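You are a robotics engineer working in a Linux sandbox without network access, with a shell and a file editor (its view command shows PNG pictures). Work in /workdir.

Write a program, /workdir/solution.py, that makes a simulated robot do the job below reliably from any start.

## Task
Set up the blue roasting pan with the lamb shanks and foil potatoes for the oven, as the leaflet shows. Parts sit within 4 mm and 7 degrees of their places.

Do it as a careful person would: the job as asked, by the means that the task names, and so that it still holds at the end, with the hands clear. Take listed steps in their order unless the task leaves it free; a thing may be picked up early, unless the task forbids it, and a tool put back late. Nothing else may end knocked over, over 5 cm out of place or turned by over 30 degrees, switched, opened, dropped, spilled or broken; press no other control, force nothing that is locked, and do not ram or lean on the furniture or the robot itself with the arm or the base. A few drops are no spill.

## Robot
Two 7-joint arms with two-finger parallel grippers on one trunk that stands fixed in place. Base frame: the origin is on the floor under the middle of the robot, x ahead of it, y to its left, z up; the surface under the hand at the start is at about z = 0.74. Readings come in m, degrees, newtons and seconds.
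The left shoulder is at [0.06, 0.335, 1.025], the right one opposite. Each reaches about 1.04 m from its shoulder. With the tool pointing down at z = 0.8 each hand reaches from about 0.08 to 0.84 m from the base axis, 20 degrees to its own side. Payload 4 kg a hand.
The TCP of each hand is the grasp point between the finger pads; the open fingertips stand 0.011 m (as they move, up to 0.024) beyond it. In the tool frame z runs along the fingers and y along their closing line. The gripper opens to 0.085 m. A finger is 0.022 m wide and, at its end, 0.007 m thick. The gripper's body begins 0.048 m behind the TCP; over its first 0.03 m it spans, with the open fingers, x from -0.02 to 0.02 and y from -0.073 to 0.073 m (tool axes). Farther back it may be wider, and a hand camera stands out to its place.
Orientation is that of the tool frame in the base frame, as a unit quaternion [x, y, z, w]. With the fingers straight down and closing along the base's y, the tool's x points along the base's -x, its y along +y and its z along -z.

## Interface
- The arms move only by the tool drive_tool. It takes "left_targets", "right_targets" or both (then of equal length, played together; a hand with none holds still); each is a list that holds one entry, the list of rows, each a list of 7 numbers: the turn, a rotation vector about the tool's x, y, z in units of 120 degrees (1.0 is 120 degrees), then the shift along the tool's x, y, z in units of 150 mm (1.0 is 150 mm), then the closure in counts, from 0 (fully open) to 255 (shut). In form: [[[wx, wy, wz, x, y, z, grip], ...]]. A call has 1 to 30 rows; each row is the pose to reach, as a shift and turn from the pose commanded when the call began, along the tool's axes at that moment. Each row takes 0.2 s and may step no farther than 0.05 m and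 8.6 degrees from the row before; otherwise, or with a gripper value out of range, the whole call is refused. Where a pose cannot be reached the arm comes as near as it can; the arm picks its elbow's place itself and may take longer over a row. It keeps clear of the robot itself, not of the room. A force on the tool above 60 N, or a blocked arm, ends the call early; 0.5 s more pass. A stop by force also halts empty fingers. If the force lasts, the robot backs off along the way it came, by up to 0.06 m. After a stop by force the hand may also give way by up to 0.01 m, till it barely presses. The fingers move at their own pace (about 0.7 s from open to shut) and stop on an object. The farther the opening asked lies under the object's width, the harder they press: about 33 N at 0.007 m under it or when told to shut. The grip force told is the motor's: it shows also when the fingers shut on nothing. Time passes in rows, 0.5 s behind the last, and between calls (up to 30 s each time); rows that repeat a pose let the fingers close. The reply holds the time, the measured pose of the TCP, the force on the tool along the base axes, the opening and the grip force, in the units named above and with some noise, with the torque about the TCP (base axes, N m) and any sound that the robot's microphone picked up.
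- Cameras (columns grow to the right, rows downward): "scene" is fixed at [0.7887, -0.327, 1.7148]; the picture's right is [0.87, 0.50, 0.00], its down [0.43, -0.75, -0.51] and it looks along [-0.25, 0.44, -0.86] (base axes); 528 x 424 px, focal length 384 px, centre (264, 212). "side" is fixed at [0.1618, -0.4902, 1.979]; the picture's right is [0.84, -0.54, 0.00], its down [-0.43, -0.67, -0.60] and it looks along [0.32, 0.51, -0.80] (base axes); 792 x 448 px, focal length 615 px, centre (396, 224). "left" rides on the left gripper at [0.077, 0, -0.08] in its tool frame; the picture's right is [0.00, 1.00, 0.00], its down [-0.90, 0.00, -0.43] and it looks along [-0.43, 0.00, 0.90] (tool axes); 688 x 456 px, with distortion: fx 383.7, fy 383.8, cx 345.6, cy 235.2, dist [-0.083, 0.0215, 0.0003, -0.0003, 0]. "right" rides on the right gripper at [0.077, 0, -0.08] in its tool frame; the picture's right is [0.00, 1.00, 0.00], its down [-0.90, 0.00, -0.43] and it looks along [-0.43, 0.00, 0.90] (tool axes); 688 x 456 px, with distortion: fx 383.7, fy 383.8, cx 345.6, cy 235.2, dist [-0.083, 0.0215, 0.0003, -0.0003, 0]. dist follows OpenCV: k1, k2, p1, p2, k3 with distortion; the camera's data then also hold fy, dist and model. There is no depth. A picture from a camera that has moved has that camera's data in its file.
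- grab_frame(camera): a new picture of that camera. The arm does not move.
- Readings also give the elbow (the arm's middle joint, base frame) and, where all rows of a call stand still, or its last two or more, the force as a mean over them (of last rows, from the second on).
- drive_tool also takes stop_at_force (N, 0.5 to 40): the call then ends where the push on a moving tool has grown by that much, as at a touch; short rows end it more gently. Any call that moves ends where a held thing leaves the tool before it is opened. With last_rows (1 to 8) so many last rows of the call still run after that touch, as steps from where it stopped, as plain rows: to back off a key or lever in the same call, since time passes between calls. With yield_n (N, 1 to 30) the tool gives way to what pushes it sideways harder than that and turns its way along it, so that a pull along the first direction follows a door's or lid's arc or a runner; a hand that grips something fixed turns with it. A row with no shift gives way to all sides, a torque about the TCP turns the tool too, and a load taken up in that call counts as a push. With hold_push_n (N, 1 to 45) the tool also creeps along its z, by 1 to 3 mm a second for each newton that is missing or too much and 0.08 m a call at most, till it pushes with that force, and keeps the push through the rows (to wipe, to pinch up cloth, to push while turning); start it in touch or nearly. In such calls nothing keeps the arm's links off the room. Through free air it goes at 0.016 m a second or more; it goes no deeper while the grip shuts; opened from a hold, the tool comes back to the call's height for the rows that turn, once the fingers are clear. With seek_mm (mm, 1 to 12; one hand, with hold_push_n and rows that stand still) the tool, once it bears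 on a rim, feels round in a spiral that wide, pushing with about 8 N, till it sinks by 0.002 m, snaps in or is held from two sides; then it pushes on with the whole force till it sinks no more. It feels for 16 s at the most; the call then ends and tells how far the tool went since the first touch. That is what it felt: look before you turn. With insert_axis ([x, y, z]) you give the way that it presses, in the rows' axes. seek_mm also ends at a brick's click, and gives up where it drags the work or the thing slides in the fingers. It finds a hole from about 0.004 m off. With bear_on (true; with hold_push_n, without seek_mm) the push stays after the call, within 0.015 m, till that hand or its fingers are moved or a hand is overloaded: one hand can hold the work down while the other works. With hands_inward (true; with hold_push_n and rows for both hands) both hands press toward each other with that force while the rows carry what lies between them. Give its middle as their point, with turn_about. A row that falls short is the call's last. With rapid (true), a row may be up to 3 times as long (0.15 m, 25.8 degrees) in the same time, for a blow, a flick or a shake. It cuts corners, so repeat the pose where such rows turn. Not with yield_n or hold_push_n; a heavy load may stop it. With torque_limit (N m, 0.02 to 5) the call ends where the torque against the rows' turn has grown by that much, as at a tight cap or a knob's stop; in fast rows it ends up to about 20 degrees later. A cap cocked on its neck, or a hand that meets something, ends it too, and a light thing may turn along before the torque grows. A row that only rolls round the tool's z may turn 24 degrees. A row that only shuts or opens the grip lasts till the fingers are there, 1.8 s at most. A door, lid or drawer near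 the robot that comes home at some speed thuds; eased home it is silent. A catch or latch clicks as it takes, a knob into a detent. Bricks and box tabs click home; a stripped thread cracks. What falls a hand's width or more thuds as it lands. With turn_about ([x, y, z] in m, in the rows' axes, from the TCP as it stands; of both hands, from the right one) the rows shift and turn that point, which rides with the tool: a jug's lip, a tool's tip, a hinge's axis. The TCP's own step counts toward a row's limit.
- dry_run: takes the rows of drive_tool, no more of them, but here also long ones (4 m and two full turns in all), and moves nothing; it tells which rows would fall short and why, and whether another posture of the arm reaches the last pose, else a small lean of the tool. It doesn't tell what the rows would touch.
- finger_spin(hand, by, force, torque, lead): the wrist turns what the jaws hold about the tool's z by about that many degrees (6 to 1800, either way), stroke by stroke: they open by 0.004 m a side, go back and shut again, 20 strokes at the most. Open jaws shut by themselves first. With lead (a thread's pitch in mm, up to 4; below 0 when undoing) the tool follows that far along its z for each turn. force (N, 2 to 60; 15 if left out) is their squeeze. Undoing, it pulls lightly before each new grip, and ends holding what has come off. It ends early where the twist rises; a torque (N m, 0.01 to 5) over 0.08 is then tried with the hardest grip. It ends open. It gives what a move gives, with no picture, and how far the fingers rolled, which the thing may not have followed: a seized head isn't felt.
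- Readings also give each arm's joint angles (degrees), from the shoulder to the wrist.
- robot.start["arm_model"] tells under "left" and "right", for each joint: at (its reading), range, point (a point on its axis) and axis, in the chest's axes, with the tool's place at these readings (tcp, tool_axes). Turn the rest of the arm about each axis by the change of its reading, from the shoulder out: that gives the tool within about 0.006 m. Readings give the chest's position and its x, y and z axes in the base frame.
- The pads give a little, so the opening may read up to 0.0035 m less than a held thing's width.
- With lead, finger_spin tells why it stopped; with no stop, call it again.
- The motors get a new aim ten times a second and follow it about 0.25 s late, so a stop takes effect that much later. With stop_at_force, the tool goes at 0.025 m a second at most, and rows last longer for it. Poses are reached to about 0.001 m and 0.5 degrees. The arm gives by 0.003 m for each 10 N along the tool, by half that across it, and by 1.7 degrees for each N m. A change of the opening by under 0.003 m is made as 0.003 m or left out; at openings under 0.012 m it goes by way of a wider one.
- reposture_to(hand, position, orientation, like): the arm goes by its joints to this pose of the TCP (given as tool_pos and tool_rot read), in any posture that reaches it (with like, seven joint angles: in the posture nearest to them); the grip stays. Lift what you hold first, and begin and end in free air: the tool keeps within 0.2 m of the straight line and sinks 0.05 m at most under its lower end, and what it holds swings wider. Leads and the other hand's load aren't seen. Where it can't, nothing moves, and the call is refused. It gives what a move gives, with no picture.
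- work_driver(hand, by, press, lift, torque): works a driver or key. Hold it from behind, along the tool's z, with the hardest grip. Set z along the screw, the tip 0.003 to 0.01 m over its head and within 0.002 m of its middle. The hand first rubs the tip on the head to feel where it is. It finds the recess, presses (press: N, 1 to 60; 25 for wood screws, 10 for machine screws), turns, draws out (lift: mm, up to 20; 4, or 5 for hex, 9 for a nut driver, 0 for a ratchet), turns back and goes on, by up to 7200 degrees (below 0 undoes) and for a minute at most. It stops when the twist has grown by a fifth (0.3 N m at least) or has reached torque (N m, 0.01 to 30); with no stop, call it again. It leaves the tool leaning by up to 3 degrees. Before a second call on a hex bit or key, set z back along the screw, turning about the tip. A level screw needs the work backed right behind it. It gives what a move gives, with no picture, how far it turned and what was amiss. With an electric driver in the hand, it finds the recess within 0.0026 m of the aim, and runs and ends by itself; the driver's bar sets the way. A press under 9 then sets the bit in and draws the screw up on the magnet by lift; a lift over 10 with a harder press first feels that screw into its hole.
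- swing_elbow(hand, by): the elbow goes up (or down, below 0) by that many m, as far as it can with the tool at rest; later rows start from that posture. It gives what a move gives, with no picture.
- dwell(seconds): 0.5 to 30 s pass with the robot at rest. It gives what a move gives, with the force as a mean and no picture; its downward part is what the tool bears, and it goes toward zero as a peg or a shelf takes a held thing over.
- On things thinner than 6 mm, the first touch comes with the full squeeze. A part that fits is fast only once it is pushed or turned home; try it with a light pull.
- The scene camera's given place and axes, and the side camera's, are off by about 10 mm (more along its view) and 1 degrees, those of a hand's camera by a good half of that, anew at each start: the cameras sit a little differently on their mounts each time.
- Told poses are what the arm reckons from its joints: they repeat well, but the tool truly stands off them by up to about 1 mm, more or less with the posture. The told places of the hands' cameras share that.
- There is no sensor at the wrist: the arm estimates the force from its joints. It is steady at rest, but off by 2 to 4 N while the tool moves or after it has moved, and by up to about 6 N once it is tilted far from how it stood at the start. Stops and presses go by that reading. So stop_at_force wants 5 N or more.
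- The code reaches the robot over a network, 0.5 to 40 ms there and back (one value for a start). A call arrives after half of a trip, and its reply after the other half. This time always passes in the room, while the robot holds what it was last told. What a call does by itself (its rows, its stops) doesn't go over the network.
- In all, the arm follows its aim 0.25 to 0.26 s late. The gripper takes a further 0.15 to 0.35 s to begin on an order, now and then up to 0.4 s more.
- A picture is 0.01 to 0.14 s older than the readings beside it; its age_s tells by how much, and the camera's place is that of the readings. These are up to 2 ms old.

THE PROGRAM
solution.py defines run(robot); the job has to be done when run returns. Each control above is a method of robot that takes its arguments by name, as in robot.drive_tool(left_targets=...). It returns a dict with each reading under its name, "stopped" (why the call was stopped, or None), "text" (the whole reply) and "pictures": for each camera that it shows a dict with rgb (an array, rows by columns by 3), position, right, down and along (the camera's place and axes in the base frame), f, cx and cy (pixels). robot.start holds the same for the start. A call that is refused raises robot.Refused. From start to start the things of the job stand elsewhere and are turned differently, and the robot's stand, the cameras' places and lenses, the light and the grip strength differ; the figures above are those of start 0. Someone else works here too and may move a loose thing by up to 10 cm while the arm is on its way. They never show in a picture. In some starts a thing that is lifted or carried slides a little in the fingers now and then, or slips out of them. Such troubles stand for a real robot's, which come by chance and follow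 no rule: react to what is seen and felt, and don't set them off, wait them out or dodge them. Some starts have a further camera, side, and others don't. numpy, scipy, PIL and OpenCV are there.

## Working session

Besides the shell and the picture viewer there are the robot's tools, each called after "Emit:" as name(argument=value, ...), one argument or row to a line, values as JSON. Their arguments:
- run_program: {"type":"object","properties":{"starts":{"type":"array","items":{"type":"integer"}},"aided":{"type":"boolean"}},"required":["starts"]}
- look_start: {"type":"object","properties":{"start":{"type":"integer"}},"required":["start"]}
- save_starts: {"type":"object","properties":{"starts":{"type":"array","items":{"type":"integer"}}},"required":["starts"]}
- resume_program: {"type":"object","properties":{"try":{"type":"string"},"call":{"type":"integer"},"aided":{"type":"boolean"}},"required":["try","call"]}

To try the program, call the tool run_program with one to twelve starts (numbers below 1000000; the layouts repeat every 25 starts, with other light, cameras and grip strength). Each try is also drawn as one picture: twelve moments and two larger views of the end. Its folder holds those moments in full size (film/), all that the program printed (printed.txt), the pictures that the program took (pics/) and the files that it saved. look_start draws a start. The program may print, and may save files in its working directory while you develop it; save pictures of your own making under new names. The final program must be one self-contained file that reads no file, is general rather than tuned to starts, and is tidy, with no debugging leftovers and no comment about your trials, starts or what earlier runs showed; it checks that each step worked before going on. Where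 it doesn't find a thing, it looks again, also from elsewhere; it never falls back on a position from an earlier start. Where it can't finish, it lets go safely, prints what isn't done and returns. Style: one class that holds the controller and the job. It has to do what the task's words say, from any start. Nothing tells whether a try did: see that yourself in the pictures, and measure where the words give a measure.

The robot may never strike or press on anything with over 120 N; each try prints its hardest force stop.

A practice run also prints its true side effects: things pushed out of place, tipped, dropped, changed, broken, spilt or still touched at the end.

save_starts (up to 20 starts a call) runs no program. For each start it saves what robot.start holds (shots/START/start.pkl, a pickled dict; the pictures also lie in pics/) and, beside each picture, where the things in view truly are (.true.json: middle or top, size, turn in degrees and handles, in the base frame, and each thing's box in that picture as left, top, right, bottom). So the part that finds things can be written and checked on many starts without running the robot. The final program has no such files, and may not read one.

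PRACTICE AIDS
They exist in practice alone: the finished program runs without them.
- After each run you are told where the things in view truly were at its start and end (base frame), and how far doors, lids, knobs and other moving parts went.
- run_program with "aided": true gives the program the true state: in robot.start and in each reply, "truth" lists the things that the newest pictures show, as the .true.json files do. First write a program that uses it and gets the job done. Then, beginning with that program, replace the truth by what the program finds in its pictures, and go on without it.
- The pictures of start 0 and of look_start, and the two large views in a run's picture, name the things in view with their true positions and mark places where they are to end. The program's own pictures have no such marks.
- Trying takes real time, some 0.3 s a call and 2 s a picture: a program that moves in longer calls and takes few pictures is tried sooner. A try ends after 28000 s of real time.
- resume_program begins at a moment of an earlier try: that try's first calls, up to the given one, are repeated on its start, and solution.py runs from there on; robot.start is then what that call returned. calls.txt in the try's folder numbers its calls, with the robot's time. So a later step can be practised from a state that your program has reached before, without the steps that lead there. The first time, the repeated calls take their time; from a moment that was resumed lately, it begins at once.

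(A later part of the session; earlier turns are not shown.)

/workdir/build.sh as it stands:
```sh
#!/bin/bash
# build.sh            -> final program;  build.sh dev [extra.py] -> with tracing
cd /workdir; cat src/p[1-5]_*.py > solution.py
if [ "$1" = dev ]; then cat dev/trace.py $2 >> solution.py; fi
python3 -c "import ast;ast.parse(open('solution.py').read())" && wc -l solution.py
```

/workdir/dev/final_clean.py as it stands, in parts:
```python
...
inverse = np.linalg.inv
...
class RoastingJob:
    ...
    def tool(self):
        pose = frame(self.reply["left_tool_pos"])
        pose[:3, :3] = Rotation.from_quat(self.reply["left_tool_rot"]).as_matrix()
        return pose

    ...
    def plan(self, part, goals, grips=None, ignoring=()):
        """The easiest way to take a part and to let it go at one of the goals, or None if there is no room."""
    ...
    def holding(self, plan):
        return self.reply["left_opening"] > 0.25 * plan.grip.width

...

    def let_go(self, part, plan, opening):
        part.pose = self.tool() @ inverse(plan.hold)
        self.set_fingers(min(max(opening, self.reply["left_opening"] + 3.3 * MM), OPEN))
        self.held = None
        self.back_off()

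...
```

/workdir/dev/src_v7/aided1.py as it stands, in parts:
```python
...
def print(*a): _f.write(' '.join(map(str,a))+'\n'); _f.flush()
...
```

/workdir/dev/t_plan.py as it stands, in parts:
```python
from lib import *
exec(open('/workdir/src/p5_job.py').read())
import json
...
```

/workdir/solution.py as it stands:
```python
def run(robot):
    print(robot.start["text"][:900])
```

Emit:
resume_program(
  try="041_start723",
  call=181,
)

```text
start 723: the program ran to its end; ended at 302 s after 0 calls; force stops 0; side effects: roast potato0 is still touched; picture: runs/043_start723/film.png
truly, at the start (base frame, m): pan divider middle [0.587, 0.306, 0.762], turned 5.0 degrees; bone rest middle [0.522, 0.391, 0.761], turned 100.0 degrees; potato rack middle [0.87, -0.007, 0.768], turned 90.0 degrees; lamb shank middle [0.509, 0.537, 0.769], turned -177.0 degrees; lamb shank middle [0.683, 0.672, 0.779], turned -5.0 degrees; foil-wrapped potato middle [0.505, 0.226, 0.764], turned 121.0 degrees; foil-wrapped potato middle [0.504, -0.102, 0.764], turned -87.0 degrees; foil-wrapped potato middle [0.685, 0.023, 0.764], turned 163.0 degrees; foil-wrapped potato middle [0.528, 0.021, 0.764], turned 160.0 degrees; flame ring middle [0.63, -0.22, 0.746], turned -90.0 degrees; gas knob middle [0.563, -0.31, 0.752], turned -90.0 degrees; gas jet middle [0.565, -0.37, 0.749], turned -90.0 degrees; spill dish middle [0.786, -0.213, 0.749], turned -90.0 degrees; blue roasting pan middle [0.73, 0.315, 0.766], turned -90.0 degrees
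truly, at the end (base frame, m): pan divider middle [0.731, 0.315, 0.767], turned 90.0 degrees; bone rest middle [0.776, 0.39, 0.766], turned -90.0 degrees; potato rack middle [0.731, 0.239, 0.773], turned 90.0 degrees; lamb shank middle [0.73, 0.358, 0.774], turned 0.0 degrees; lamb shank middle [0.729, 0.424, 0.774], turned 0.0 degrees; foil-wrapped potato middle [0.505, 0.226, 0.764], turned 122.0 degrees; foil-wrapped potato middle [0.504, -0.102, 0.764], turned -87.0 degrees; foil-wrapped potato middle [0.685, 0.023, 0.764], turned 163.0 degrees; foil-wrapped potato middle [0.528, 0.021, 0.764], turned 160.0 degrees; blue roasting pan middle [0.73, 0.315, 0.766], turned -90.0 degrees; gas jet middle [0.565, -0.37, 0.749], turned -90.0 degrees; inner crown middle [0.563, -0.497, 0.748], turned -90.0 degrees; gas knob middle [0.563, -0.31, 0.752], turned -90.0 degrees; flame cap middle [0.558, -0.583, 0.747], turned -90.0 degrees; red meat board middle [0.743, 0.597, 0.745], turned -90.0 degrees
time_s: 301.5
left_tool_pos: [0.5098, 0.2297, 0.7773]
left_tool_rot: [0.863, -0.469, -0.088, 0.164]
left_force: [-0.9, -0.7, 2.0]
left_mean force: [-0.65, 0.01, 1.93]
left_wrist_torque: [0.36, -0.26, 0.08]
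left_opening: 0.0496
left_finger_force: 35.5
left_joint angles: [-18.7, 59.5, -42.8, 83.8, 23.2, 64.4, 31.6]
left_elbow: [0.3991, 0.452, 1.2422]
right_tool_pos: [0.3496, -0.4204, 1.0805]
right_tool_rot: [1.0, -0.001, 0.0, -0.001]
right_force: [0.4, -0.9, -1.2]
right_mean force: [0.17, -1.07, -1.12]
right_wrist_torque: [0.24, 0.06, 0.11]
right_opening: 0.0851
right_finger_force: 0.0
right_joint angles: [-10.2, -1.0, 7.3, 101.2, 0.0, 79.9, 17.5]
right_elbow: [0.0531, -0.334, 1.4459]
left joints allow a turn about the tool's z of: [170.0, -270.0]
chest position: [0.0001, -0.0, 1.0248]
chest axes: [[1.0, 0.0, 0.0], [0.0, 1.0, 0.0], [0.0, 0.0, 1.0]]
```

Emit:
resume_program(
  try="041_start723",
  call=182,
)

```text
start 723: the program ran to its end; ended at 303 s after 0 calls; force stops 0; side effects: roast potato0 is still touched; picture: runs/044_start723/film.png
truly, at the start (base frame, m): pan divider middle [0.587, 0.306, 0.762], turned 5.0 degrees; bone rest middle [0.522, 0.391, 0.761], turned 100.0 degrees; potato rack middle [0.87, -0.007, 0.768], turned 90.0 degrees; lamb shank middle [0.509, 0.537, 0.769], turned -177.0 degrees; lamb shank middle [0.683, 0.672, 0.779], turned -5.0 degrees; foil-wrapped potato middle [0.505, 0.226, 0.764], turned 121.0 degrees; foil-wrapped potato middle [0.504, -0.102, 0.764], turned -87.0 degrees; foil-wrapped potato middle [0.685, 0.023, 0.764], turned 163.0 degrees; foil-wrapped potato middle [0.528, 0.021, 0.764], turned 160.0 degrees; flame ring middle [0.63, -0.22, 0.746], turned -90.0 degrees; gas knob middle [0.563, -0.31, 0.752], turned -90.0 degrees; gas jet middle [0.565, -0.37, 0.749], turned -90.0 degrees; spill dish middle [0.786, -0.213, 0.749], turned -90.0 degrees; blue roasting pan middle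 [0.73, 0.315, 0.766], turned -90.0 degrees
truly, at the end (base frame, m): pan divider middle [0.731, 0.315, 0.767], turned 90.0 degrees; bone rest middle [0.776, 0.39, 0.766], turned -90.0 degrees; potato rack middle [0.731, 0.239, 0.773], turned 90.0 degrees; lamb shank middle [0.73, 0.358, 0.774], turned 0.0 degrees; lamb shank middle [0.729, 0.424, 0.774], turned 0.0 degrees; foil-wrapped potato middle [0.504, 0.225, 0.844], turned 122.0 degrees; foil-wrapped potato middle [0.504, -0.102, 0.764], turned -87.0 degrees; foil-wrapped potato middle [0.685, 0.023, 0.764], turned 163.0 degrees; foil-wrapped potato middle [0.528, 0.021, 0.764], turned 160.0 degrees; blue roasting pan middle [0.73, 0.315, 0.766], turned -90.0 degrees; gas jet middle [0.565, -0.37, 0.749], turned -90.0 degrees; inner crown middle [0.563, -0.497, 0.748], turned -90.0 degrees; gas knob middle [0.563, -0.31, 0.752], turned -90.0 degrees; flame cap middle [0.558, -0.583, 0.747], turned -90.0 degrees
time_s: 303.1
left_tool_pos: [0.5092, 0.2289, 0.858]
left_tool_rot: [0.863, -0.469, -0.088, 0.164]
left_force: [0.8, 0.9, 0.0]
left_wrist_torque: [0.15, 0.1, 0.22]
left_opening: 0.0496
left_finger_force: 35.6
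left_joint angles: [-19.6, 52.4, -45.5, 81.1, 19.0, 73.1, 32.1]
left_elbow: [0.369, 0.4481, 1.285]
right_tool_pos: [0.35, -0.4203, 1.0806]
right_tool_rot: [1.0, -0.001, 0.0, -0.001]
right_force: [0.3, -1.0, -1.0]
right_wrist_torque: [0.24, 0.05, 0.11]
right_opening: 0.0851
right_finger_force: 0.1
right_joint angles: [-10.2, -1.0, 7.3, 101.2, 0.0, 79.9, 17.5]
right_elbow: [0.0529, -0.3339, 1.4459]
left joints allow a turn about the tool's z of: [180.0, -270.0]
chest position: [0.0001, -0.0, 1.0248]
chest axes: [[1.0, 0.0, 0.0], [0.0, 1.0, 0.0], [0.0, 0.0, 1.0]]
```

Emit:
resume_program(
  try="041_start723",
  call=183,
)

```text
start 723: the program ran to its end; ended at 304 s after 0 calls; force stops 0; side effects: roast potato0 is still touched; picture: runs/045_start723/film.png
truly, at the start (base frame, m): pan divider middle [0.587, 0.306, 0.762], turned 5.0 degrees; bone rest middle [0.522, 0.391, 0.761], turned 100.0 degrees; potato rack middle [0.87, -0.007, 0.768], turned 90.0 degrees; lamb shank middle [0.509, 0.537, 0.769], turned -177.0 degrees; lamb shank middle [0.683, 0.672, 0.779], turned -5.0 degrees; foil-wrapped potato middle [0.505, 0.226, 0.764], turned 121.0 degrees; foil-wrapped potato middle [0.504, -0.102, 0.764], turned -87.0 degrees; foil-wrapped potato middle [0.685, 0.023, 0.764], turned 163.0 degrees; foil-wrapped potato middle [0.528, 0.021, 0.764], turned 160.0 degrees; flame ring middle [0.63, -0.22, 0.746], turned -90.0 degrees; gas knob middle [0.563, -0.31, 0.752], turned -90.0 degrees; gas jet middle [0.565, -0.37, 0.749], turned -90.0 degrees; spill dish middle [0.786, -0.213, 0.749], turned -90.0 degrees; blue roasting pan middle [0.73, 0.315, 0.766], turned -90.0 degrees
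truly, at the end (base frame, m): pan divider middle [0.731, 0.315, 0.767], turned 90.0 degrees; bone rest middle [0.776, 0.39, 0.766], turned -90.0 degrees; potato rack middle [0.731, 0.239, 0.773], turned 90.0 degrees; lamb shank middle [0.73, 0.358, 0.774], turned 0.0 degrees; lamb shank middle [0.729, 0.424, 0.774], turned 0.0 degrees; foil-wrapped potato middle [0.505, 0.225, 0.903], turned 121.0 degrees; foil-wrapped potato middle [0.504, -0.102, 0.764], turned -87.0 degrees; foil-wrapped potato middle [0.685, 0.023, 0.764], turned 163.0 degrees; foil-wrapped potato middle [0.528, 0.021, 0.764], turned 160.0 degrees; blue roasting pan middle [0.73, 0.315, 0.766], turned -90.0 degrees; gas jet middle [0.565, -0.37, 0.749], turned -90.0 degrees; inner crown middle [0.563, -0.497, 0.748], turned -90.0 degrees; gas knob middle [0.563, -0.31, 0.752], turned -90.0 degrees; flame cap middle [0.558, -0.583, 0.747], turned -90.0 degrees
time_s: 304.2
left_tool_pos: [0.5096, 0.2291, 0.9174]
left_tool_rot: [0.863, -0.469, -0.087, 0.164]
left_force: [1.0, 0.6, -0.6]
left_wrist_torque: [-0.01, 0.17, -0.03]
left_opening: 0.0496
left_finger_force: 34.8
left_joint angles: [-20.3, 48.4, -48.1, 77.0, 16.9, 80.8, 31.8]
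left_elbow: [0.349, 0.4451, 1.308]
right_tool_pos: [0.35, -0.4203, 1.0807]
right_tool_rot: [1.0, -0.001, 0.0, -0.001]
right_force: [0.3, -0.8, -1.0]
right_wrist_torque: [0.23, 0.07, 0.11]
right_opening: 0.0851
right_finger_force: 0.1
right_joint angles: [-10.2, -1.0, 7.3, 101.2, 0.0, 79.9, 17.5]
right_elbow: [0.0529, -0.3339, 1.4459]
left joints allow a turn about the tool's z of: [180.0, -270.0]
chest position: [0.0001, -0.0, 1.0248]
chest axes: [[1.0, 0.0, 0.0], [0.0, 1.0, 0.0], [0.0, 0.0, 1.0]]
```

```bash
cd /workdir; ./build.sh; md5sum solution.py
```

```text
1611 solution.py
d37d31975c15cf00b0e88a68be1c49e7  solution.py
```

```bash
cd /workdir; rm -rf dev/src_v8; cp -r src dev/src_v8; python3 - <<'E'
p='src/p5_job.py'; s=open(p).read()
a="""    def let_go(self, part, plan, opening):
        part.pose = self.tool() @ inverse(plan.hold)
"""
b="""    def let_go(self, part, plan, opening):
        if not self.holding(plan):
            print(f"The {part.kind} has slipped out of the fingers and has to be found again.")
        part.pose = self.tool() @ inverse(plan.hold)
"""
assert s.count(a)==1
open(p,'w').write(s.replace(a,b))
E
./build.sh; diff solution.py dev/final_clean.py; md5sum solution.py
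```

```text
1613 solution.py
1415,1416d1414
<         if not self.holding(plan):
<             print(f"The {part.kind} has slipped out of the fingers and has to be found again.")
5957cebc616f6154ba5864dcd4f767fd  solution.py
```

Emit:
run_program(
  starts=[801,803,805,807,809,811,813,815,817,818,820,822],
)

```text
start 801: the program ran to its end; ended at 474 s after 307 calls; force stops 0; side effects: none; picture: runs/046_start801/film.png
truly, at the start (base frame, m): pan divider middle [0.575, 0.351, 0.762], turned -8.0 degrees; bone rest middle [0.543, 0.616, 0.761], turned -68.0 degrees; potato rack middle [0.895, -0.029, 0.768], turned 2.0 degrees; lamb shank middle [0.777, 0.646, 0.779], turned -19.0 degrees; lamb shank middle [0.437, 0.537, 0.769], turned 73.0 degrees; foil-wrapped potato middle [0.484, 0.335, 0.764], turned 138.0 degrees; foil-wrapped potato middle [0.397, 0.031, 0.764], turned -79.0 degrees; foil-wrapped potato middle [0.486, 0.22, 0.764], turned 79.0 degrees; foil-wrapped potato middle [0.646, 0.051, 0.764], turned 18.0 degrees; blue roasting pan middle [0.73, 0.315, 0.766], turned -90.0 degrees; red meat board middle [0.736, 0.596, 0.745], turned -90.0 degrees
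truly, at the end (base frame, m): pan divider middle [0.73, 0.314, 0.767], turned -90.0 degrees; bone rest middle [0.776, 0.39, 0.766], turned -90.0 degrees; potato rack middle [0.731, 0.239, 0.773], turned 90.0 degrees; lamb shank middle [0.73, 0.424, 0.774], turned 0.0 degrees; lamb shank middle [0.728, 0.358, 0.774], turned 0.0 degrees; foil-wrapped potato middle [0.777, 0.204, 0.773], turned -179.0 degrees; foil-wrapped potato middle [0.682, 0.272, 0.773], turned -3.0 degrees; foil-wrapped potato middle [0.682, 0.206, 0.773], turned 0.0 degrees; foil-wrapped potato middle [0.777, 0.272, 0.773], turned -2.0 degrees; gas jet middle [0.565, -0.37, 0.749], turned -90.0 degrees; inner crown middle [0.563, -0.497, 0.748], turned -90.0 degrees; gas knob middle [0.563, -0.31, 0.752], turned -90.0 degrees; blue roasting pan middle [0.73, 0.315, 0.766], turned -90.0 degrees
The divider has slipped out of the fingers and has to be found again.
The shank has slipped out of the fingers and has to be found again.
The pan is set up as the leaflet shows.

start 803: the program ran to its end; ended at 451 s after 300 calls; force stops 0; side effects: none; picture: runs/046_start803/film.png
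truly, at the start (base frame, m): pan divider middle [0.518, 0.274, 0.762], turned 8.0 degrees; bone rest middle [0.415, 0.439, 0.761], turned 13.0 degrees; potato rack middle [0.846, 0.004, 0.768], turned -97.0 degrees; lamb shank middle [0.694, 0.643, 0.779], turned 4.0 degrees; lamb shank middle [0.352, 0.598, 0.769], turned 24.0 degrees; foil-wrapped potato middle [0.493, 0.097, 0.764], turned -67.0 degrees; foil-wrapped potato middle [0.438, 0.303, 0.764], turned -119.0 degrees; foil-wrapped potato middle [0.665, 0.061, 0.764], turned -109.0 degrees; foil-wrapped potato middle [0.489, -0.025, 0.764], turned 119.0 degrees; flame ring middle [0.58, -0.22, 0.746], turned -90.0 degrees; blue roasting pan middle [0.68, 0.315, 0.766], turned -90.0 degrees; gas knob middle [0.513, -0.31, 0.752], turned -90.0 degrees
truly, at the end (base frame, m): pan divider middle [0.681, 0.315, 0.767], turned 90.0 degrees; bone rest middle [0.726, 0.39, 0.766], turned 90.0 degrees; potato rack middle [0.679, 0.238, 0.773], turned -90.0 degrees; lamb shank middle [0.681, 0.424, 0.774], turned 0.0 degrees; lamb shank middle [0.68, 0.358, 0.774], turned 0.0 degrees; foil-wrapped potato middle [0.727, 0.204, 0.773], turned 0.0 degrees; foil-wrapped potato middle [0.726, 0.271, 0.773], turned -179.0 degrees; foil-wrapped potato middle [0.63, 0.204, 0.773], turned 179.0 degrees; foil-wrapped potato middle [0.631, 0.272, 0.773], turned 179.0 degrees; gas jet middle [0.515, -0.37, 0.749], turned -90.0 degrees; blue roasting pan middle [0.68, 0.315, 0.766], turned -90.0 degrees; gas knob middle [0.513, -0.31, 0.752], turned -90.0 degrees
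The pan is set up as the leaflet shows.

start 805: the program ran to its end; ended at 516 s after 338 calls; force stops 0; side effects: none; picture: runs/046_start805/film.png
truly, at the start (base frame, m): pan divider middle [0.418, 0.308, 0.762], turned -79.0 degrees; bone rest middle [0.426, 0.516, 0.761], turned -97.0 degrees; potato rack middle [0.853, 0.072, 0.768], turned -94.0 degrees; lamb shank middle [0.557, 0.7, 0.779], turned 177.0 degrees; lamb shank middle [0.665, 0.605, 0.779], turned -2.0 degrees; foil-wrapped potato middle [0.433, 0.221, 0.764], turned -29.0 degrees; foil-wrapped potato middle [0.647, 0.117, 0.764], turned 153.0 degrees; foil-wrapped potato middle [0.503, -0.051, 0.764], turned -72.0 degrees; foil-wrapped potato middle [0.411, 0.086, 0.764], turned -124.0 degrees; flame ring middle [0.58, -0.17, 0.746], turned -90.0 degrees; blue roasting pan middle [0.68, 0.365, 0.766], turned -90.0 degrees; gas knob middle [0.513, -0.26, 0.752], turned -90.0 degrees; red meat board middle [0.664, 0.651, 0.745], turned -89.0 degrees
truly, at the end (base frame, m): pan divider middle [0.681, 0.366, 0.767], turned -90.0 degrees; bone rest middle [0.726, 0.441, 0.766], turned -90.0 degrees; potato rack middle [0.681, 0.288, 0.773], turned -90.0 degrees; lamb shank middle [0.679, 0.407, 0.774], turned 0.0 degrees; lamb shank middle [0.68, 0.474, 0.774], turned 1.0 degrees; foil-wrapped potato middle [0.729, 0.254, 0.773], turned 1.0 degrees; foil-wrapped potato middle [0.728, 0.32, 0.773], turned -179.0 degrees; foil-wrapped potato middle [0.631, 0.321, 0.773], turned -2.0 degrees; foil-wrapped potato middle [0.633, 0.254, 0.773], turned 179.0 degrees; blue roasting pan middle [0.68, 0.365, 0.766], turned -90.0 degrees; flame cap middle [0.508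, -0.533, 0.747], turned -90.0 degrees
The pan is set up as the leaflet shows.

start 807: the program ran to its end; ended at 398 s after 258 calls; force stops 0; side effects: none; picture: runs/046_start807/film.png
truly, at the start (base frame, m): pan divider middle [0.425, 0.399, 0.762], turned 15.0 degrees; bone rest middle [0.379, 0.571, 0.761], turned -174.0 degrees; potato rack middle [0.802, 0.152, 0.768], turned -92.0 degrees; lamb shank middle [0.445, 0.772, 0.769], turned 151.0 degrees; lamb shank middle [0.693, 0.651, 0.779], turned -3.0 degrees; foil-wrapped potato middle [0.405, 0.235, 0.764], turned -73.0 degrees; foil-wrapped potato middle [0.445, 0.098, 0.764], turned -83.0 degrees; foil-wrapped potato middle [0.505, 0.222, 0.764], turned 35.0 degrees; foil-wrapped potato middle [0.626, 0.013, 0.764], turned -9.0 degrees; flame ring middle [0.58, -0.12, 0.746], turned -90.0 degrees; gas knob middle [0.513, -0.21, 0.752], turned -90.0 degrees; gas jet middle [0.515, -0.27, 0.749], turned -90.0 degrees
truly, at the end (base frame, m): pan divider middle [0.679, 0.416, 0.767], turned 90.0 degrees; bone rest middle [0.726, 0.492, 0.766], turned -90.0 degrees; potato rack middle [0.68, 0.337, 0.773], turned -90.0 degrees; lamb shank middle [0.679, 0.458, 0.774], turned 0.0 degrees; lamb shank middle [0.68, 0.523, 0.774], turned 0.0 degrees; foil-wrapped potato middle [0.728, 0.372, 0.773], turned -2.0 degrees; foil-wrapped potato middle [0.631, 0.303, 0.773], turned 179.0 degrees; foil-wrapped potato middle [0.729, 0.305, 0.773], turned 0.0 degrees; foil-wrapped potato middle [0.631, 0.371, 0.773], turned 2.0 degrees; flame cap middle [0.508, -0.483, 0.747], turned -90.0 degrees; blue roasting pan middle [0.68, 0.415, 0.766], turned -90.0 degrees;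 gas jet middle [0.515, -0.27, 0.749], turned -90.0 degrees; gas knob middle [0.513, -0.21, 0.752], turned -90.0 degrees
The pan is set up as the leaflet shows.

start 809: the program ran to its end; ended at 462 s after 277 calls; force stops 0; side effects: none; picture: runs/046_start809/film.png
truly, at the start (base frame, m): pan divider middle [0.455, 0.551, 0.762], turned -156.0 degrees; bone rest middle [0.454, 0.73, 0.761], turned 8.0 degrees; potato rack middle [0.882, 0.185, 0.768], turned -91.0 degrees; lamb shank middle [0.627, 0.856, 0.771], turned 178.0 degrees; lamb shank middle [0.694, 0.7, 0.779], turned -3.0 degrees; foil-wrapped potato middle [0.54, 0.229, 0.764], turned 97.0 degrees; foil-wrapped potato middle [0.479, 0.061, 0.764], turned 170.0 degrees; foil-wrapped potato middle [0.412, 0.383, 0.764], turned 37.0 degrees; foil-wrapped potato middle [0.613, 0.116, 0.764], turned 50.0 degrees; flame cap middle [0.508, -0.433, 0.747], turned -90.0 degrees; pot support middle [0.569, -0.579, 0.787], turned -90.0 degrees; pot support middle [0.615, -0.579, 0.787], turned -90.0 degrees; ring cover middle [0.616, -0.465, 0.746], turned -90.0 degrees; inner crown middle [0.513, -0.347, 0.748], turned -90.0 degrees; pot support middle [0.661, -0.579, 0.787], turned -90.0 degrees; blue draining holder middle [0.638, -0.583, 0.756], turned -90.0 degrees
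truly, at the end (base frame, m): pan divider middle [0.681, 0.464, 0.767], turned 90.0 degrees; bone rest middle [0.726, 0.541, 0.766], turned 89.0 degrees; potato rack middle [0.681, 0.388, 0.773], turned -90.0 degrees; lamb shank middle [0.68, 0.508, 0.774], turned 0.0 degrees; lamb shank middle [0.68, 0.574, 0.774], turned 1.0 degrees; foil-wrapped potato middle [0.631, 0.356, 0.773], turned 0.0 degrees; foil-wrapped potato middle [0.632, 0.421, 0.773], turned 180.0 degrees; foil-wrapped potato middle [0.728, 0.354, 0.773], turned -3.0 degrees; foil-wrapped potato middle [0.728, 0.423, 0.773], turned -1.0 degrees; flame cap middle [0.508, -0.433, 0.747], turned -90.0 degrees; inner crown middle [0.513, -0.347, 0.748], turned -90.0 degrees; blue roasting pan middle [0.68, 0.465, 0.766], turned -90.0 degrees; gas jet middle [0.515, -0.22, 0.749], turned -90.0 degrees; ring cover middle [0.616, -0.465, 0.746], turned -90.0 degrees
The pan is set up as the leaflet shows.

start 811: the program ran to its end; ended at 498 s after 340 calls; force stops 0; side effects: none; picture: runs/046_start811/film.png
truly, at the start (base frame, m): pan divider middle [0.501, 0.398, 0.762], turned -146.0 degrees; bone rest middle [0.504, 0.565, 0.761], turned -91.0 degrees; potato rack middle [0.886, -0.041, 0.768], turned -90.0 degrees; lamb shank middle [0.729, 0.642, 0.779], turned -2.0 degrees; lamb shank middle [0.713, 0.547, 0.779], turned -3.0 degrees; foil-wrapped potato middle [0.516, 0.157, 0.764], turned 2.0 degrees; foil-wrapped potato middle [0.457, 0.244, 0.764], turned -5.0 degrees; foil-wrapped potato middle [0.609, -0.059, 0.764], turned -27.0 degrees; foil-wrapped potato middle [0.709, -0.007, 0.764], turned 92.0 degrees; inner crown middle [0.563, -0.497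, 0.748], turned -90.0 degrees; flame cap middle [0.558, -0.583, 0.747], turned -90.0 degrees; gas jet middle [0.565, -0.37, 0.749], turned -90.0 degrees; ring cover middle [0.666, -0.615, 0.746], turned -90.0 degrees; pot support middle [0.619, -0.729, 0.787], turned -90.0 degrees; gas knob middle [0.563, -0.31, 0.752], turned -90.0 degrees; gas ring body middle [0.752, -0.425, 0.778], turned -90.0 degrees
truly, at the end (base frame, m): pan divider middle [0.73, 0.314, 0.767], turned -90.0 degrees; bone rest middle [0.777, 0.392, 0.766], turned -90.0 degrees; potato rack middle [0.731, 0.238, 0.773], turned -90.0 degrees; lamb shank middle [0.73, 0.423, 0.774], turned 1.0 degrees; lamb shank middle [0.729, 0.358, 0.774], turned 1.0 degrees; foil-wrapped potato middle [0.681, 0.205, 0.773], turned 0.0 degrees; foil-wrapped potato middle [0.779, 0.204, 0.773], turned 0.0 degrees; foil-wrapped potato middle [0.683, 0.271, 0.773], turned 0.0 degrees; foil-wrapped potato middle [0.779, 0.272, 0.773], turned 180.0 degrees; gas jet middle [0.565, -0.37, 0.749], turned -90.0 degrees; inner crown middle [0.563, -0.497, 0.748], turned -90.0 degrees; blue roasting pan middle [0.73, 0.315, 0.766], turned -90.0 degrees; gas knob middle [0.563, -0.31, 0.752], turned -90.0 degrees; flame cap middle [0.558, -0.583, 0.747], turned -90.0 degrees
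The rack has slipped out of the fingers and has to be found again.
The pan is set up as the leaflet shows.

start 813: the program ran to its end; ended at 385 s after 257 calls; force stops 0; side effects: none; picture: runs/046_start813/film.png
truly, at the start (base frame, m): pan divider middle [0.397, 0.325, 0.762], turned 72.0 degrees; bone rest middle [0.373, 0.599, 0.761], turned 136.0 degrees; potato rack middle [0.88, 0.046, 0.768], turned -88.0 degrees; lamb shank middle [0.669, 0.677, 0.779], turned 2.0 degrees; lamb shank middle [0.697, 0.565, 0.779], turned 0.0 degrees; foil-wrapped potato middle [0.55, 0.078, 0.764], turned -123.0 degrees; foil-wrapped potato middle [0.581, -0.074, 0.764], turned -84.0 degrees; foil-wrapped potato middle [0.44, 0.224, 0.764], turned 37.0 degrees; foil-wrapped potato middle [0.679, -0.076, 0.764], turned 8.0 degrees; flame ring middle [0.58, -0.22, 0.746], turned -90.0 degrees; gas knob middle [0.513, -0.31, 0.752], turned -90.0 degrees; spill dish middle [0.736, -0.213, 0.749], turned -90.0 degrees; gas jet middle [0.515, -0.37, 0.749], turned -90.0 degrees; blue roasting pan middle [0.68, 0.315, 0.766], turned -90.0 degrees
truly, at the end (base frame, m): pan divider middle [0.681, 0.316, 0.767], turned 90.0 degrees; bone rest middle [0.726, 0.39, 0.766], turned -90.0 degrees; potato rack middle [0.68, 0.237, 0.773], turned -89.0 degrees; lamb shank middle [0.681, 0.423, 0.774], turned 0.0 degrees; lamb shank middle [0.681, 0.356, 0.774], turned -1.0 degrees; foil-wrapped potato middle [0.632, 0.203, 0.773], turned 179.0 degrees; foil-wrapped potato middle [0.728, 0.271, 0.773], turned -2.0 degrees; foil-wrapped potato middle [0.729, 0.204, 0.773], turned 1.0 degrees; foil-wrapped potato middle [0.632, 0.271, 0.773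], turned -1.0 degrees; gas jet middle [0.515, -0.37, 0.749], turned -90.0 degrees; blue roasting pan middle [0.68, 0.315, 0.766], turned -90.0 degrees; gas knob middle [0.513, -0.31, 0.752], turned -90.0 degrees; flame cap middle [0.508, -0.583, 0.747], turned -90.0 degrees
The pan is set up as the leaflet shows.

start 815: the program ran to its end; ended at 545 s after 368 calls; force stops 0; side effects: none; picture: runs/046_start815/film.png
truly, at the start (base frame, m): pan divider middle [0.516, 0.268, 0.762], turned 162.0 degrees; bone rest middle [0.492, 0.553, 0.761], turned 2.0 degrees; potato rack middle [0.855, 0.085, 0.768], turned -102.0 degrees; lamb shank middle [0.73, 0.694, 0.779], turned -14.0 degrees; lamb shank middle [0.693, 0.601, 0.779], turned -3.0 degrees; foil-wrapped potato middle [0.486, 0.125, 0.764], turned 0.0 degrees; foil-wrapped potato middle [0.433, 0.035, 0.764], turned 70.0 degrees; foil-wrapped potato middle [0.633, 0.1, 0.764], turned 73.0 degrees; foil-wrapped potato middle [0.618, -0.012, 0.764], turned 68.0 degrees; blue roasting pan middle [0.68, 0.365, 0.766], turned -90.0 degrees; flame ring middle [0.58, -0.17, 0.746], turned -90.0 degrees; gas knob middle [0.513, -0.26, 0.752], turned -90.0 degrees; red meat board middle [0.693, 0.647, 0.745], turned -90.0 degrees; gas jet middle [0.515, -0.32, 0.749], turned -90.0 degrees; leaflet middle [0.926, 0.419, 0.873], turned -91.0 degrees
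truly, at the end (base frame, m): pan divider middle [0.679, 0.366, 0.767], turned 90.0 degrees; bone rest middle [0.725, 0.442, 0.766], turned 90.0 degrees; potato rack middle [0.68, 0.289, 0.773], turned -90.0 degrees; lamb shank middle [0.68, 0.476, 0.774], turned 1.0 degrees; lamb shank middle [0.679, 0.408, 0.774], turned 0.0 degrees; foil-wrapped potato middle [0.73, 0.255, 0.773], turned -2.0 degrees; foil-wrapped potato middle [0.632, 0.322, 0.773], turned -179.0 degrees; foil-wrapped potato middle [0.729, 0.32, 0.773], turned 0.0 degrees; foil-wrapped potato middle [0.634, 0.254, 0.773], turned 4.0 degrees; blue roasting pan middle [0.68, 0.365, 0.766], turned -90.0 degrees; gas jet middle [0.515, -0.32, 0.749], turned -90.0 degrees; flame cap middle [0.508, -0.533, 0.747], turned -90.0 degrees; gas knob middle [0.513, -0.26, 0.752], turned -90.0 degrees
The potato has slipped out of the fingers and has to be found again.
The pan is set up as the leaflet shows.

start 817: the program ran to its end; ended at 454 s after 284 calls; force stops 0; side effects: none; picture: runs/046_start817/film.png
truly, at the start (base frame, m): pan divider middle [0.436, 0.282, 0.762], turned 88.0 degrees; bone rest middle [0.49, 0.41, 0.761], turned 167.0 degrees; potato rack middle [0.884, 0.032, 0.768], turned 103.0 degrees; lamb shank middle [0.787, 0.694, 0.779], turned 13.0 degrees; lamb shank middle [0.694, 0.601, 0.779], turned -3.0 degrees; foil-wrapped potato middle [0.599, 0.056, 0.764], turned 100.0 degrees; foil-wrapped potato middle [0.402, -0.01, 0.764], turned -133.0 degrees; foil-wrapped potato middle [0.637, -0.036, 0.764], turned 177.0 degrees; foil-wrapped potato middle [0.46, 0.176, 0.764], turned -83.0 degrees; flame cap middle [0.508, -0.533, 0.747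], turned -90.0 degrees; inner crown middle [0.513, -0.447, 0.748], turned -90.0 degrees; pot support middle [0.569, -0.679, 0.787], turned -90.0 degrees; ring cover middle [0.616, -0.565, 0.746], turned -90.0 degrees; pot support middle [0.615, -0.679, 0.787], turned -90.0 degrees; red meat board middle [0.693, 0.647, 0.745], turned -90.0 degrees; gas jet middle [0.515, -0.32, 0.749], turned -90.0 degrees
truly, at the end (base frame, m): pan divider middle [0.681, 0.365, 0.767], turned 90.0 degrees; bone rest middle [0.726, 0.44, 0.766], turned -90.0 degrees; potato rack middle [0.681, 0.288, 0.773], turned 89.0 degrees; lamb shank middle [0.68, 0.475, 0.774], turned 0.0 degrees; lamb shank middle [0.681, 0.409, 0.774], turned 1.0 degrees; foil-wrapped potato middle [0.632, 0.255, 0.773], turned 179.0 degrees; foil-wrapped potato middle [0.727, 0.321, 0.773], turned -1.0 degrees; foil-wrapped potato middle [0.632, 0.322, 0.773], turned -178.0 degrees; foil-wrapped potato middle [0.728, 0.254, 0.773], turned 179.0 degrees; inner crown middle [0.513, -0.447, 0.748], turned -90.0 degrees; blue roasting pan middle [0.68, 0.365, 0.766], turned -90.0 degrees; gas jet middle [0.515, -0.32, 0.749], turned -90.0 degrees; flame cap middle [0.508, -0.533, 0.747], turned -90.0 degrees; gas knob middle [0.513, -0.26, 0.752], turned -90.0 degrees; ring cover middle [0.616, -0.565, 0.746], turned -90.0 degrees; pot support middle [0.569, -0.679, 0.787], turned -90.0 degrees
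The pan is set up as the leaflet shows.

start 818: the program ran to its end; ended at 503 s after 318 calls; force stops 0; side effects: none; picture: runs/046_start818/film.png
truly, at the start (base frame, m): pan divider middle [0.428, 0.427, 0.762], turned 55.0 degrees; bone rest middle [0.467, 0.592, 0.761], turned -124.0 degrees; potato rack middle [0.831, 0.043, 0.768], turned -94.0 degrees; lamb shank middle [0.702, 0.659, 0.779], turned 2.0 degrees; lamb shank middle [0.699, 0.567, 0.779], turned -5.0 degrees; foil-wrapped potato middle [0.428, 0.29, 0.764], turned 163.0 degrees; foil-wrapped potato middle [0.317, 0.178, 0.764], turned -7.0 degrees; foil-wrapped potato middle [0.428, 0.073, 0.764], turned 28.0 degrees; foil-wrapped potato middle [0.656, -0.065, 0.764], turned -3.0 degrees; blue roasting pan middle [0.68, 0.315, 0.766], turned -90.0 degrees
truly, at the end (base frame, m): pan divider middle [0.68, 0.315, 0.767], turned 90.0 degrees; bone rest middle [0.726, 0.39, 0.766], turned -90.0 degrees; potato rack middle [0.68, 0.238, 0.773], turned -90.0 degrees; lamb shank middle [0.68, 0.358, 0.774], turned 1.0 degrees; lamb shank middle [0.68, 0.423, 0.774], turned 0.0 degrees; foil-wrapped potato middle [0.726, 0.206, 0.773], turned 179.0 degrees; foil-wrapped potato middle [0.729, 0.271, 0.773], turned -1.0 degrees; foil-wrapped potato middle [0.633, 0.204, 0.773], turned -1.0 degrees; foil-wrapped potato middle [0.632, 0.272, 0.773], turned 1.0 degrees; gas jet middle [0.515, -0.37, 0.749], turned -90.0 degrees; blue roasting pan middle [0.68, 0.315, 0.766], turned -90.0 degrees; gas knob middle [0.513, -0.31, 0.752], turned -90.0 degrees; flame cap middle [0.508, -0.583, 0.747], turned -90.0 degrees
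The potato has slipped out of the fingers and has to be found again.
The pan is set up as the leaflet shows.

start 820: the program ran to its end; ended at 396 s after 259 calls; force stops 0; side effects: none; picture: runs/046_start820/film.png
truly, at the start (base frame, m): pan divider middle [0.454, 0.316, 0.762], turned -141.0 degrees; bone rest middle [0.488, 0.551, 0.761], turned 13.0 degrees; potato rack middle [0.886, -0.004, 0.768], turned 36.0 degrees; lamb shank middle [0.666, 0.672, 0.779], turned -13.0 degrees; lamb shank middle [0.693, 0.551, 0.779], turned -3.0 degrees; foil-wrapped potato middle [0.338, 0.218, 0.764], turned -95.0 degrees; foil-wrapped potato middle [0.577, -0.103, 0.764], turned 68.0 degrees; foil-wrapped potato middle [0.501, 0.102, 0.764], turned 12.0 degrees; foil-wrapped potato middle [0.696, -0.016, 0.764], turned 91.0 degrees; flame ring middle [0.58, -0.22, 0.746], turned -90.0 degrees; blue roasting pan middle [0.68, 0.315, 0.766], turned -90.0 degrees; gas knob middle [0.513, -0.31, 0.752], turned -90.0 degrees; red meat board middle [0.693, 0.597, 0.745], turned -90.0 degrees; gas jet middle [0.515, -0.37, 0.749], turned -90.0 degrees; spill dish middle [0.736, -0.213, 0.749], turned -90.0 degrees
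truly, at the end (base frame, m): pan divider middle [0.68, 0.316, 0.767], turned -90.0 degrees; bone rest middle [0.726, 0.391, 0.766], turned 90.0 degrees; potato rack middle [0.68, 0.239, 0.773], turned 90.0 degrees; lamb shank middle [0.68, 0.424, 0.774], turned 0.0 degrees; lamb shank middle [0.68, 0.358, 0.774], turned 0.0 degrees; foil-wrapped potato middle [0.728, 0.272, 0.773], turned -3.0 degrees; foil-wrapped potato middle [0.631, 0.271, 0.773], turned 180.0 degrees; foil-wrapped potato middle [0.728, 0.205, 0.773], turned 0.0 degrees; foil-wrapped potato middle [0.633, 0.204, 0.773], turned 1.0 degrees; blue roasting pan middle [0.68, 0.315, 0.766], turned -90.0 degrees; inner crown middle [0.513, -0.497, 0.748], turned -90.0 degrees; flame cap middle [0.508, -0.583, 0.747], turned -90.0 degrees
The pan is set up as the leaflet shows.

start 822: the program ran to its end; ended at 487 s after 305 calls; force stops 0; side effects: none; picture: runs/046_start822/film.png
truly, at the start (base frame, m): pan divider middle [0.466, 0.437, 0.762], turned -24.0 degrees; bone rest middle [0.57, 0.795, 0.761], turned -94.0 degrees; potato rack middle [0.916, 0.159, 0.768], turned -163.0 degrees; lamb shank middle [0.741, 0.804, 0.779], turned 4.0 degrees; lamb shank middle [0.462, 0.756, 0.769], turned 129.0 degrees; foil-wrapped potato middle [0.542, 0.277, 0.764], turned 112.0 degrees; foil-wrapped potato middle [0.589, 0.084, 0.764], turned 161.0 degrees; foil-wrapped potato middle [0.761, 0.223, 0.764], turned 26.0 degrees; foil-wrapped potato middle [0.728, 0.094, 0.764], turned 84.0 degrees; pot support middle [0.619, -0.579, 0.787], turned -90.0 degrees; flame cap middle [0.558, -0.433, 0.747], turned -90.0 degrees; pot support middle [0.665, -0.579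, 0.787], turned -90.0 degrees; inner crown middle [0.563, -0.347, 0.748], turned -90.0 degrees; ring cover middle [0.666, -0.465, 0.746], turned -90.0 degrees; pot support middle [0.711, -0.579, 0.787], turned -90.0 degrees; blue draining holder middle [0.688, -0.583, 0.756], turned -90.0 degrees
truly, at the end (base frame, m): pan divider middle [0.73, 0.465, 0.767], turned -90.0 degrees; bone rest middle [0.775, 0.541, 0.766], turned -90.0 degrees; potato rack middle [0.73, 0.389, 0.773], turned -89.0 degrees; lamb shank middle [0.729, 0.572, 0.774], turned 0.0 degrees; lamb shank middle [0.728, 0.508, 0.774], turned 1.0 degrees; foil-wrapped potato middle [0.682, 0.354, 0.773], turned 0.0 degrees; foil-wrapped potato middle [0.778, 0.354, 0.773], turned 180.0 degrees; foil-wrapped potato middle [0.776, 0.421, 0.773], turned -3.0 degrees; foil-wrapped potato middle [0.681, 0.42, 0.773], turned 179.0 degrees; pot support middle [0.619, -0.579, 0.787], turned -90.0 degrees; blue roasting pan middle [0.73, 0.465, 0.766], turned -90.0 degrees; gas jet middle [0.565, -0.22, 0.749], turned -90.0 degrees
The potato has slipped out of the fingers and has to be found again.
The pan is set up as the leaflet shows.
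```

View /workdir/runs/046_start801/film.png

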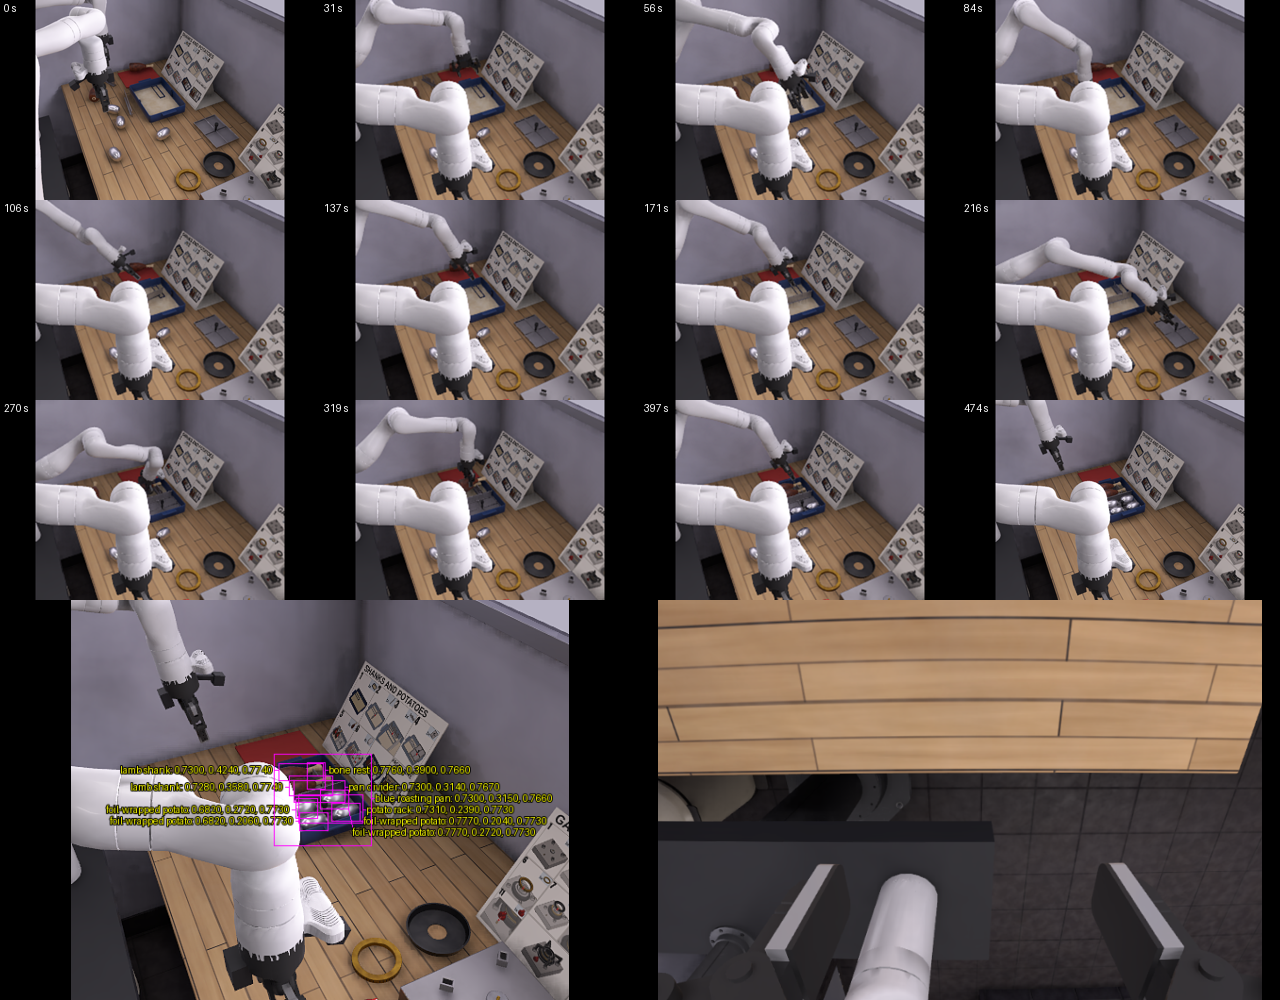

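```bash
cd /workdir; md5sum solution.py runs/046_start801/solution.py; grep -n "^import\|^from\|^class\|^def run" solution.py; grep -n "print(" solution.py; grep -ciE "truth|pickle|imwrite|imread|open\(|debug|trial" solution.py; awk 'length>120' solution.py | wc -l
```

```text
5957cebc616f6154ba5864dcd4f767fd  solution.py
5957cebc616f6154ba5864dcd4f767fd  runs/046_start801/solution.py
8:import functools
9:import itertools
10:import math
11:from types import SimpleNamespace as Record
13:import cv2
14:import numpy as np
15:from scipy.spatial import ConvexHull
16:from scipy.spatial.transform import Rotation
806:class Stuck(Exception):
810:class RoastingJob:
1612:def run(robot):
839:            print(f"Cannot go on: {reason}")
843:            print(f"Not done: the {seat.kind} is not in its place at {seat.place[:2]} mm from the pan's middle.")
845:            print("The pan is set up as the leaflet shows.")
915:            print(f"The arm stays where it is: {reason}")
1416:            print(f"The {part.kind} has slipped out of the fingers and has to be found again.")
0
0
```

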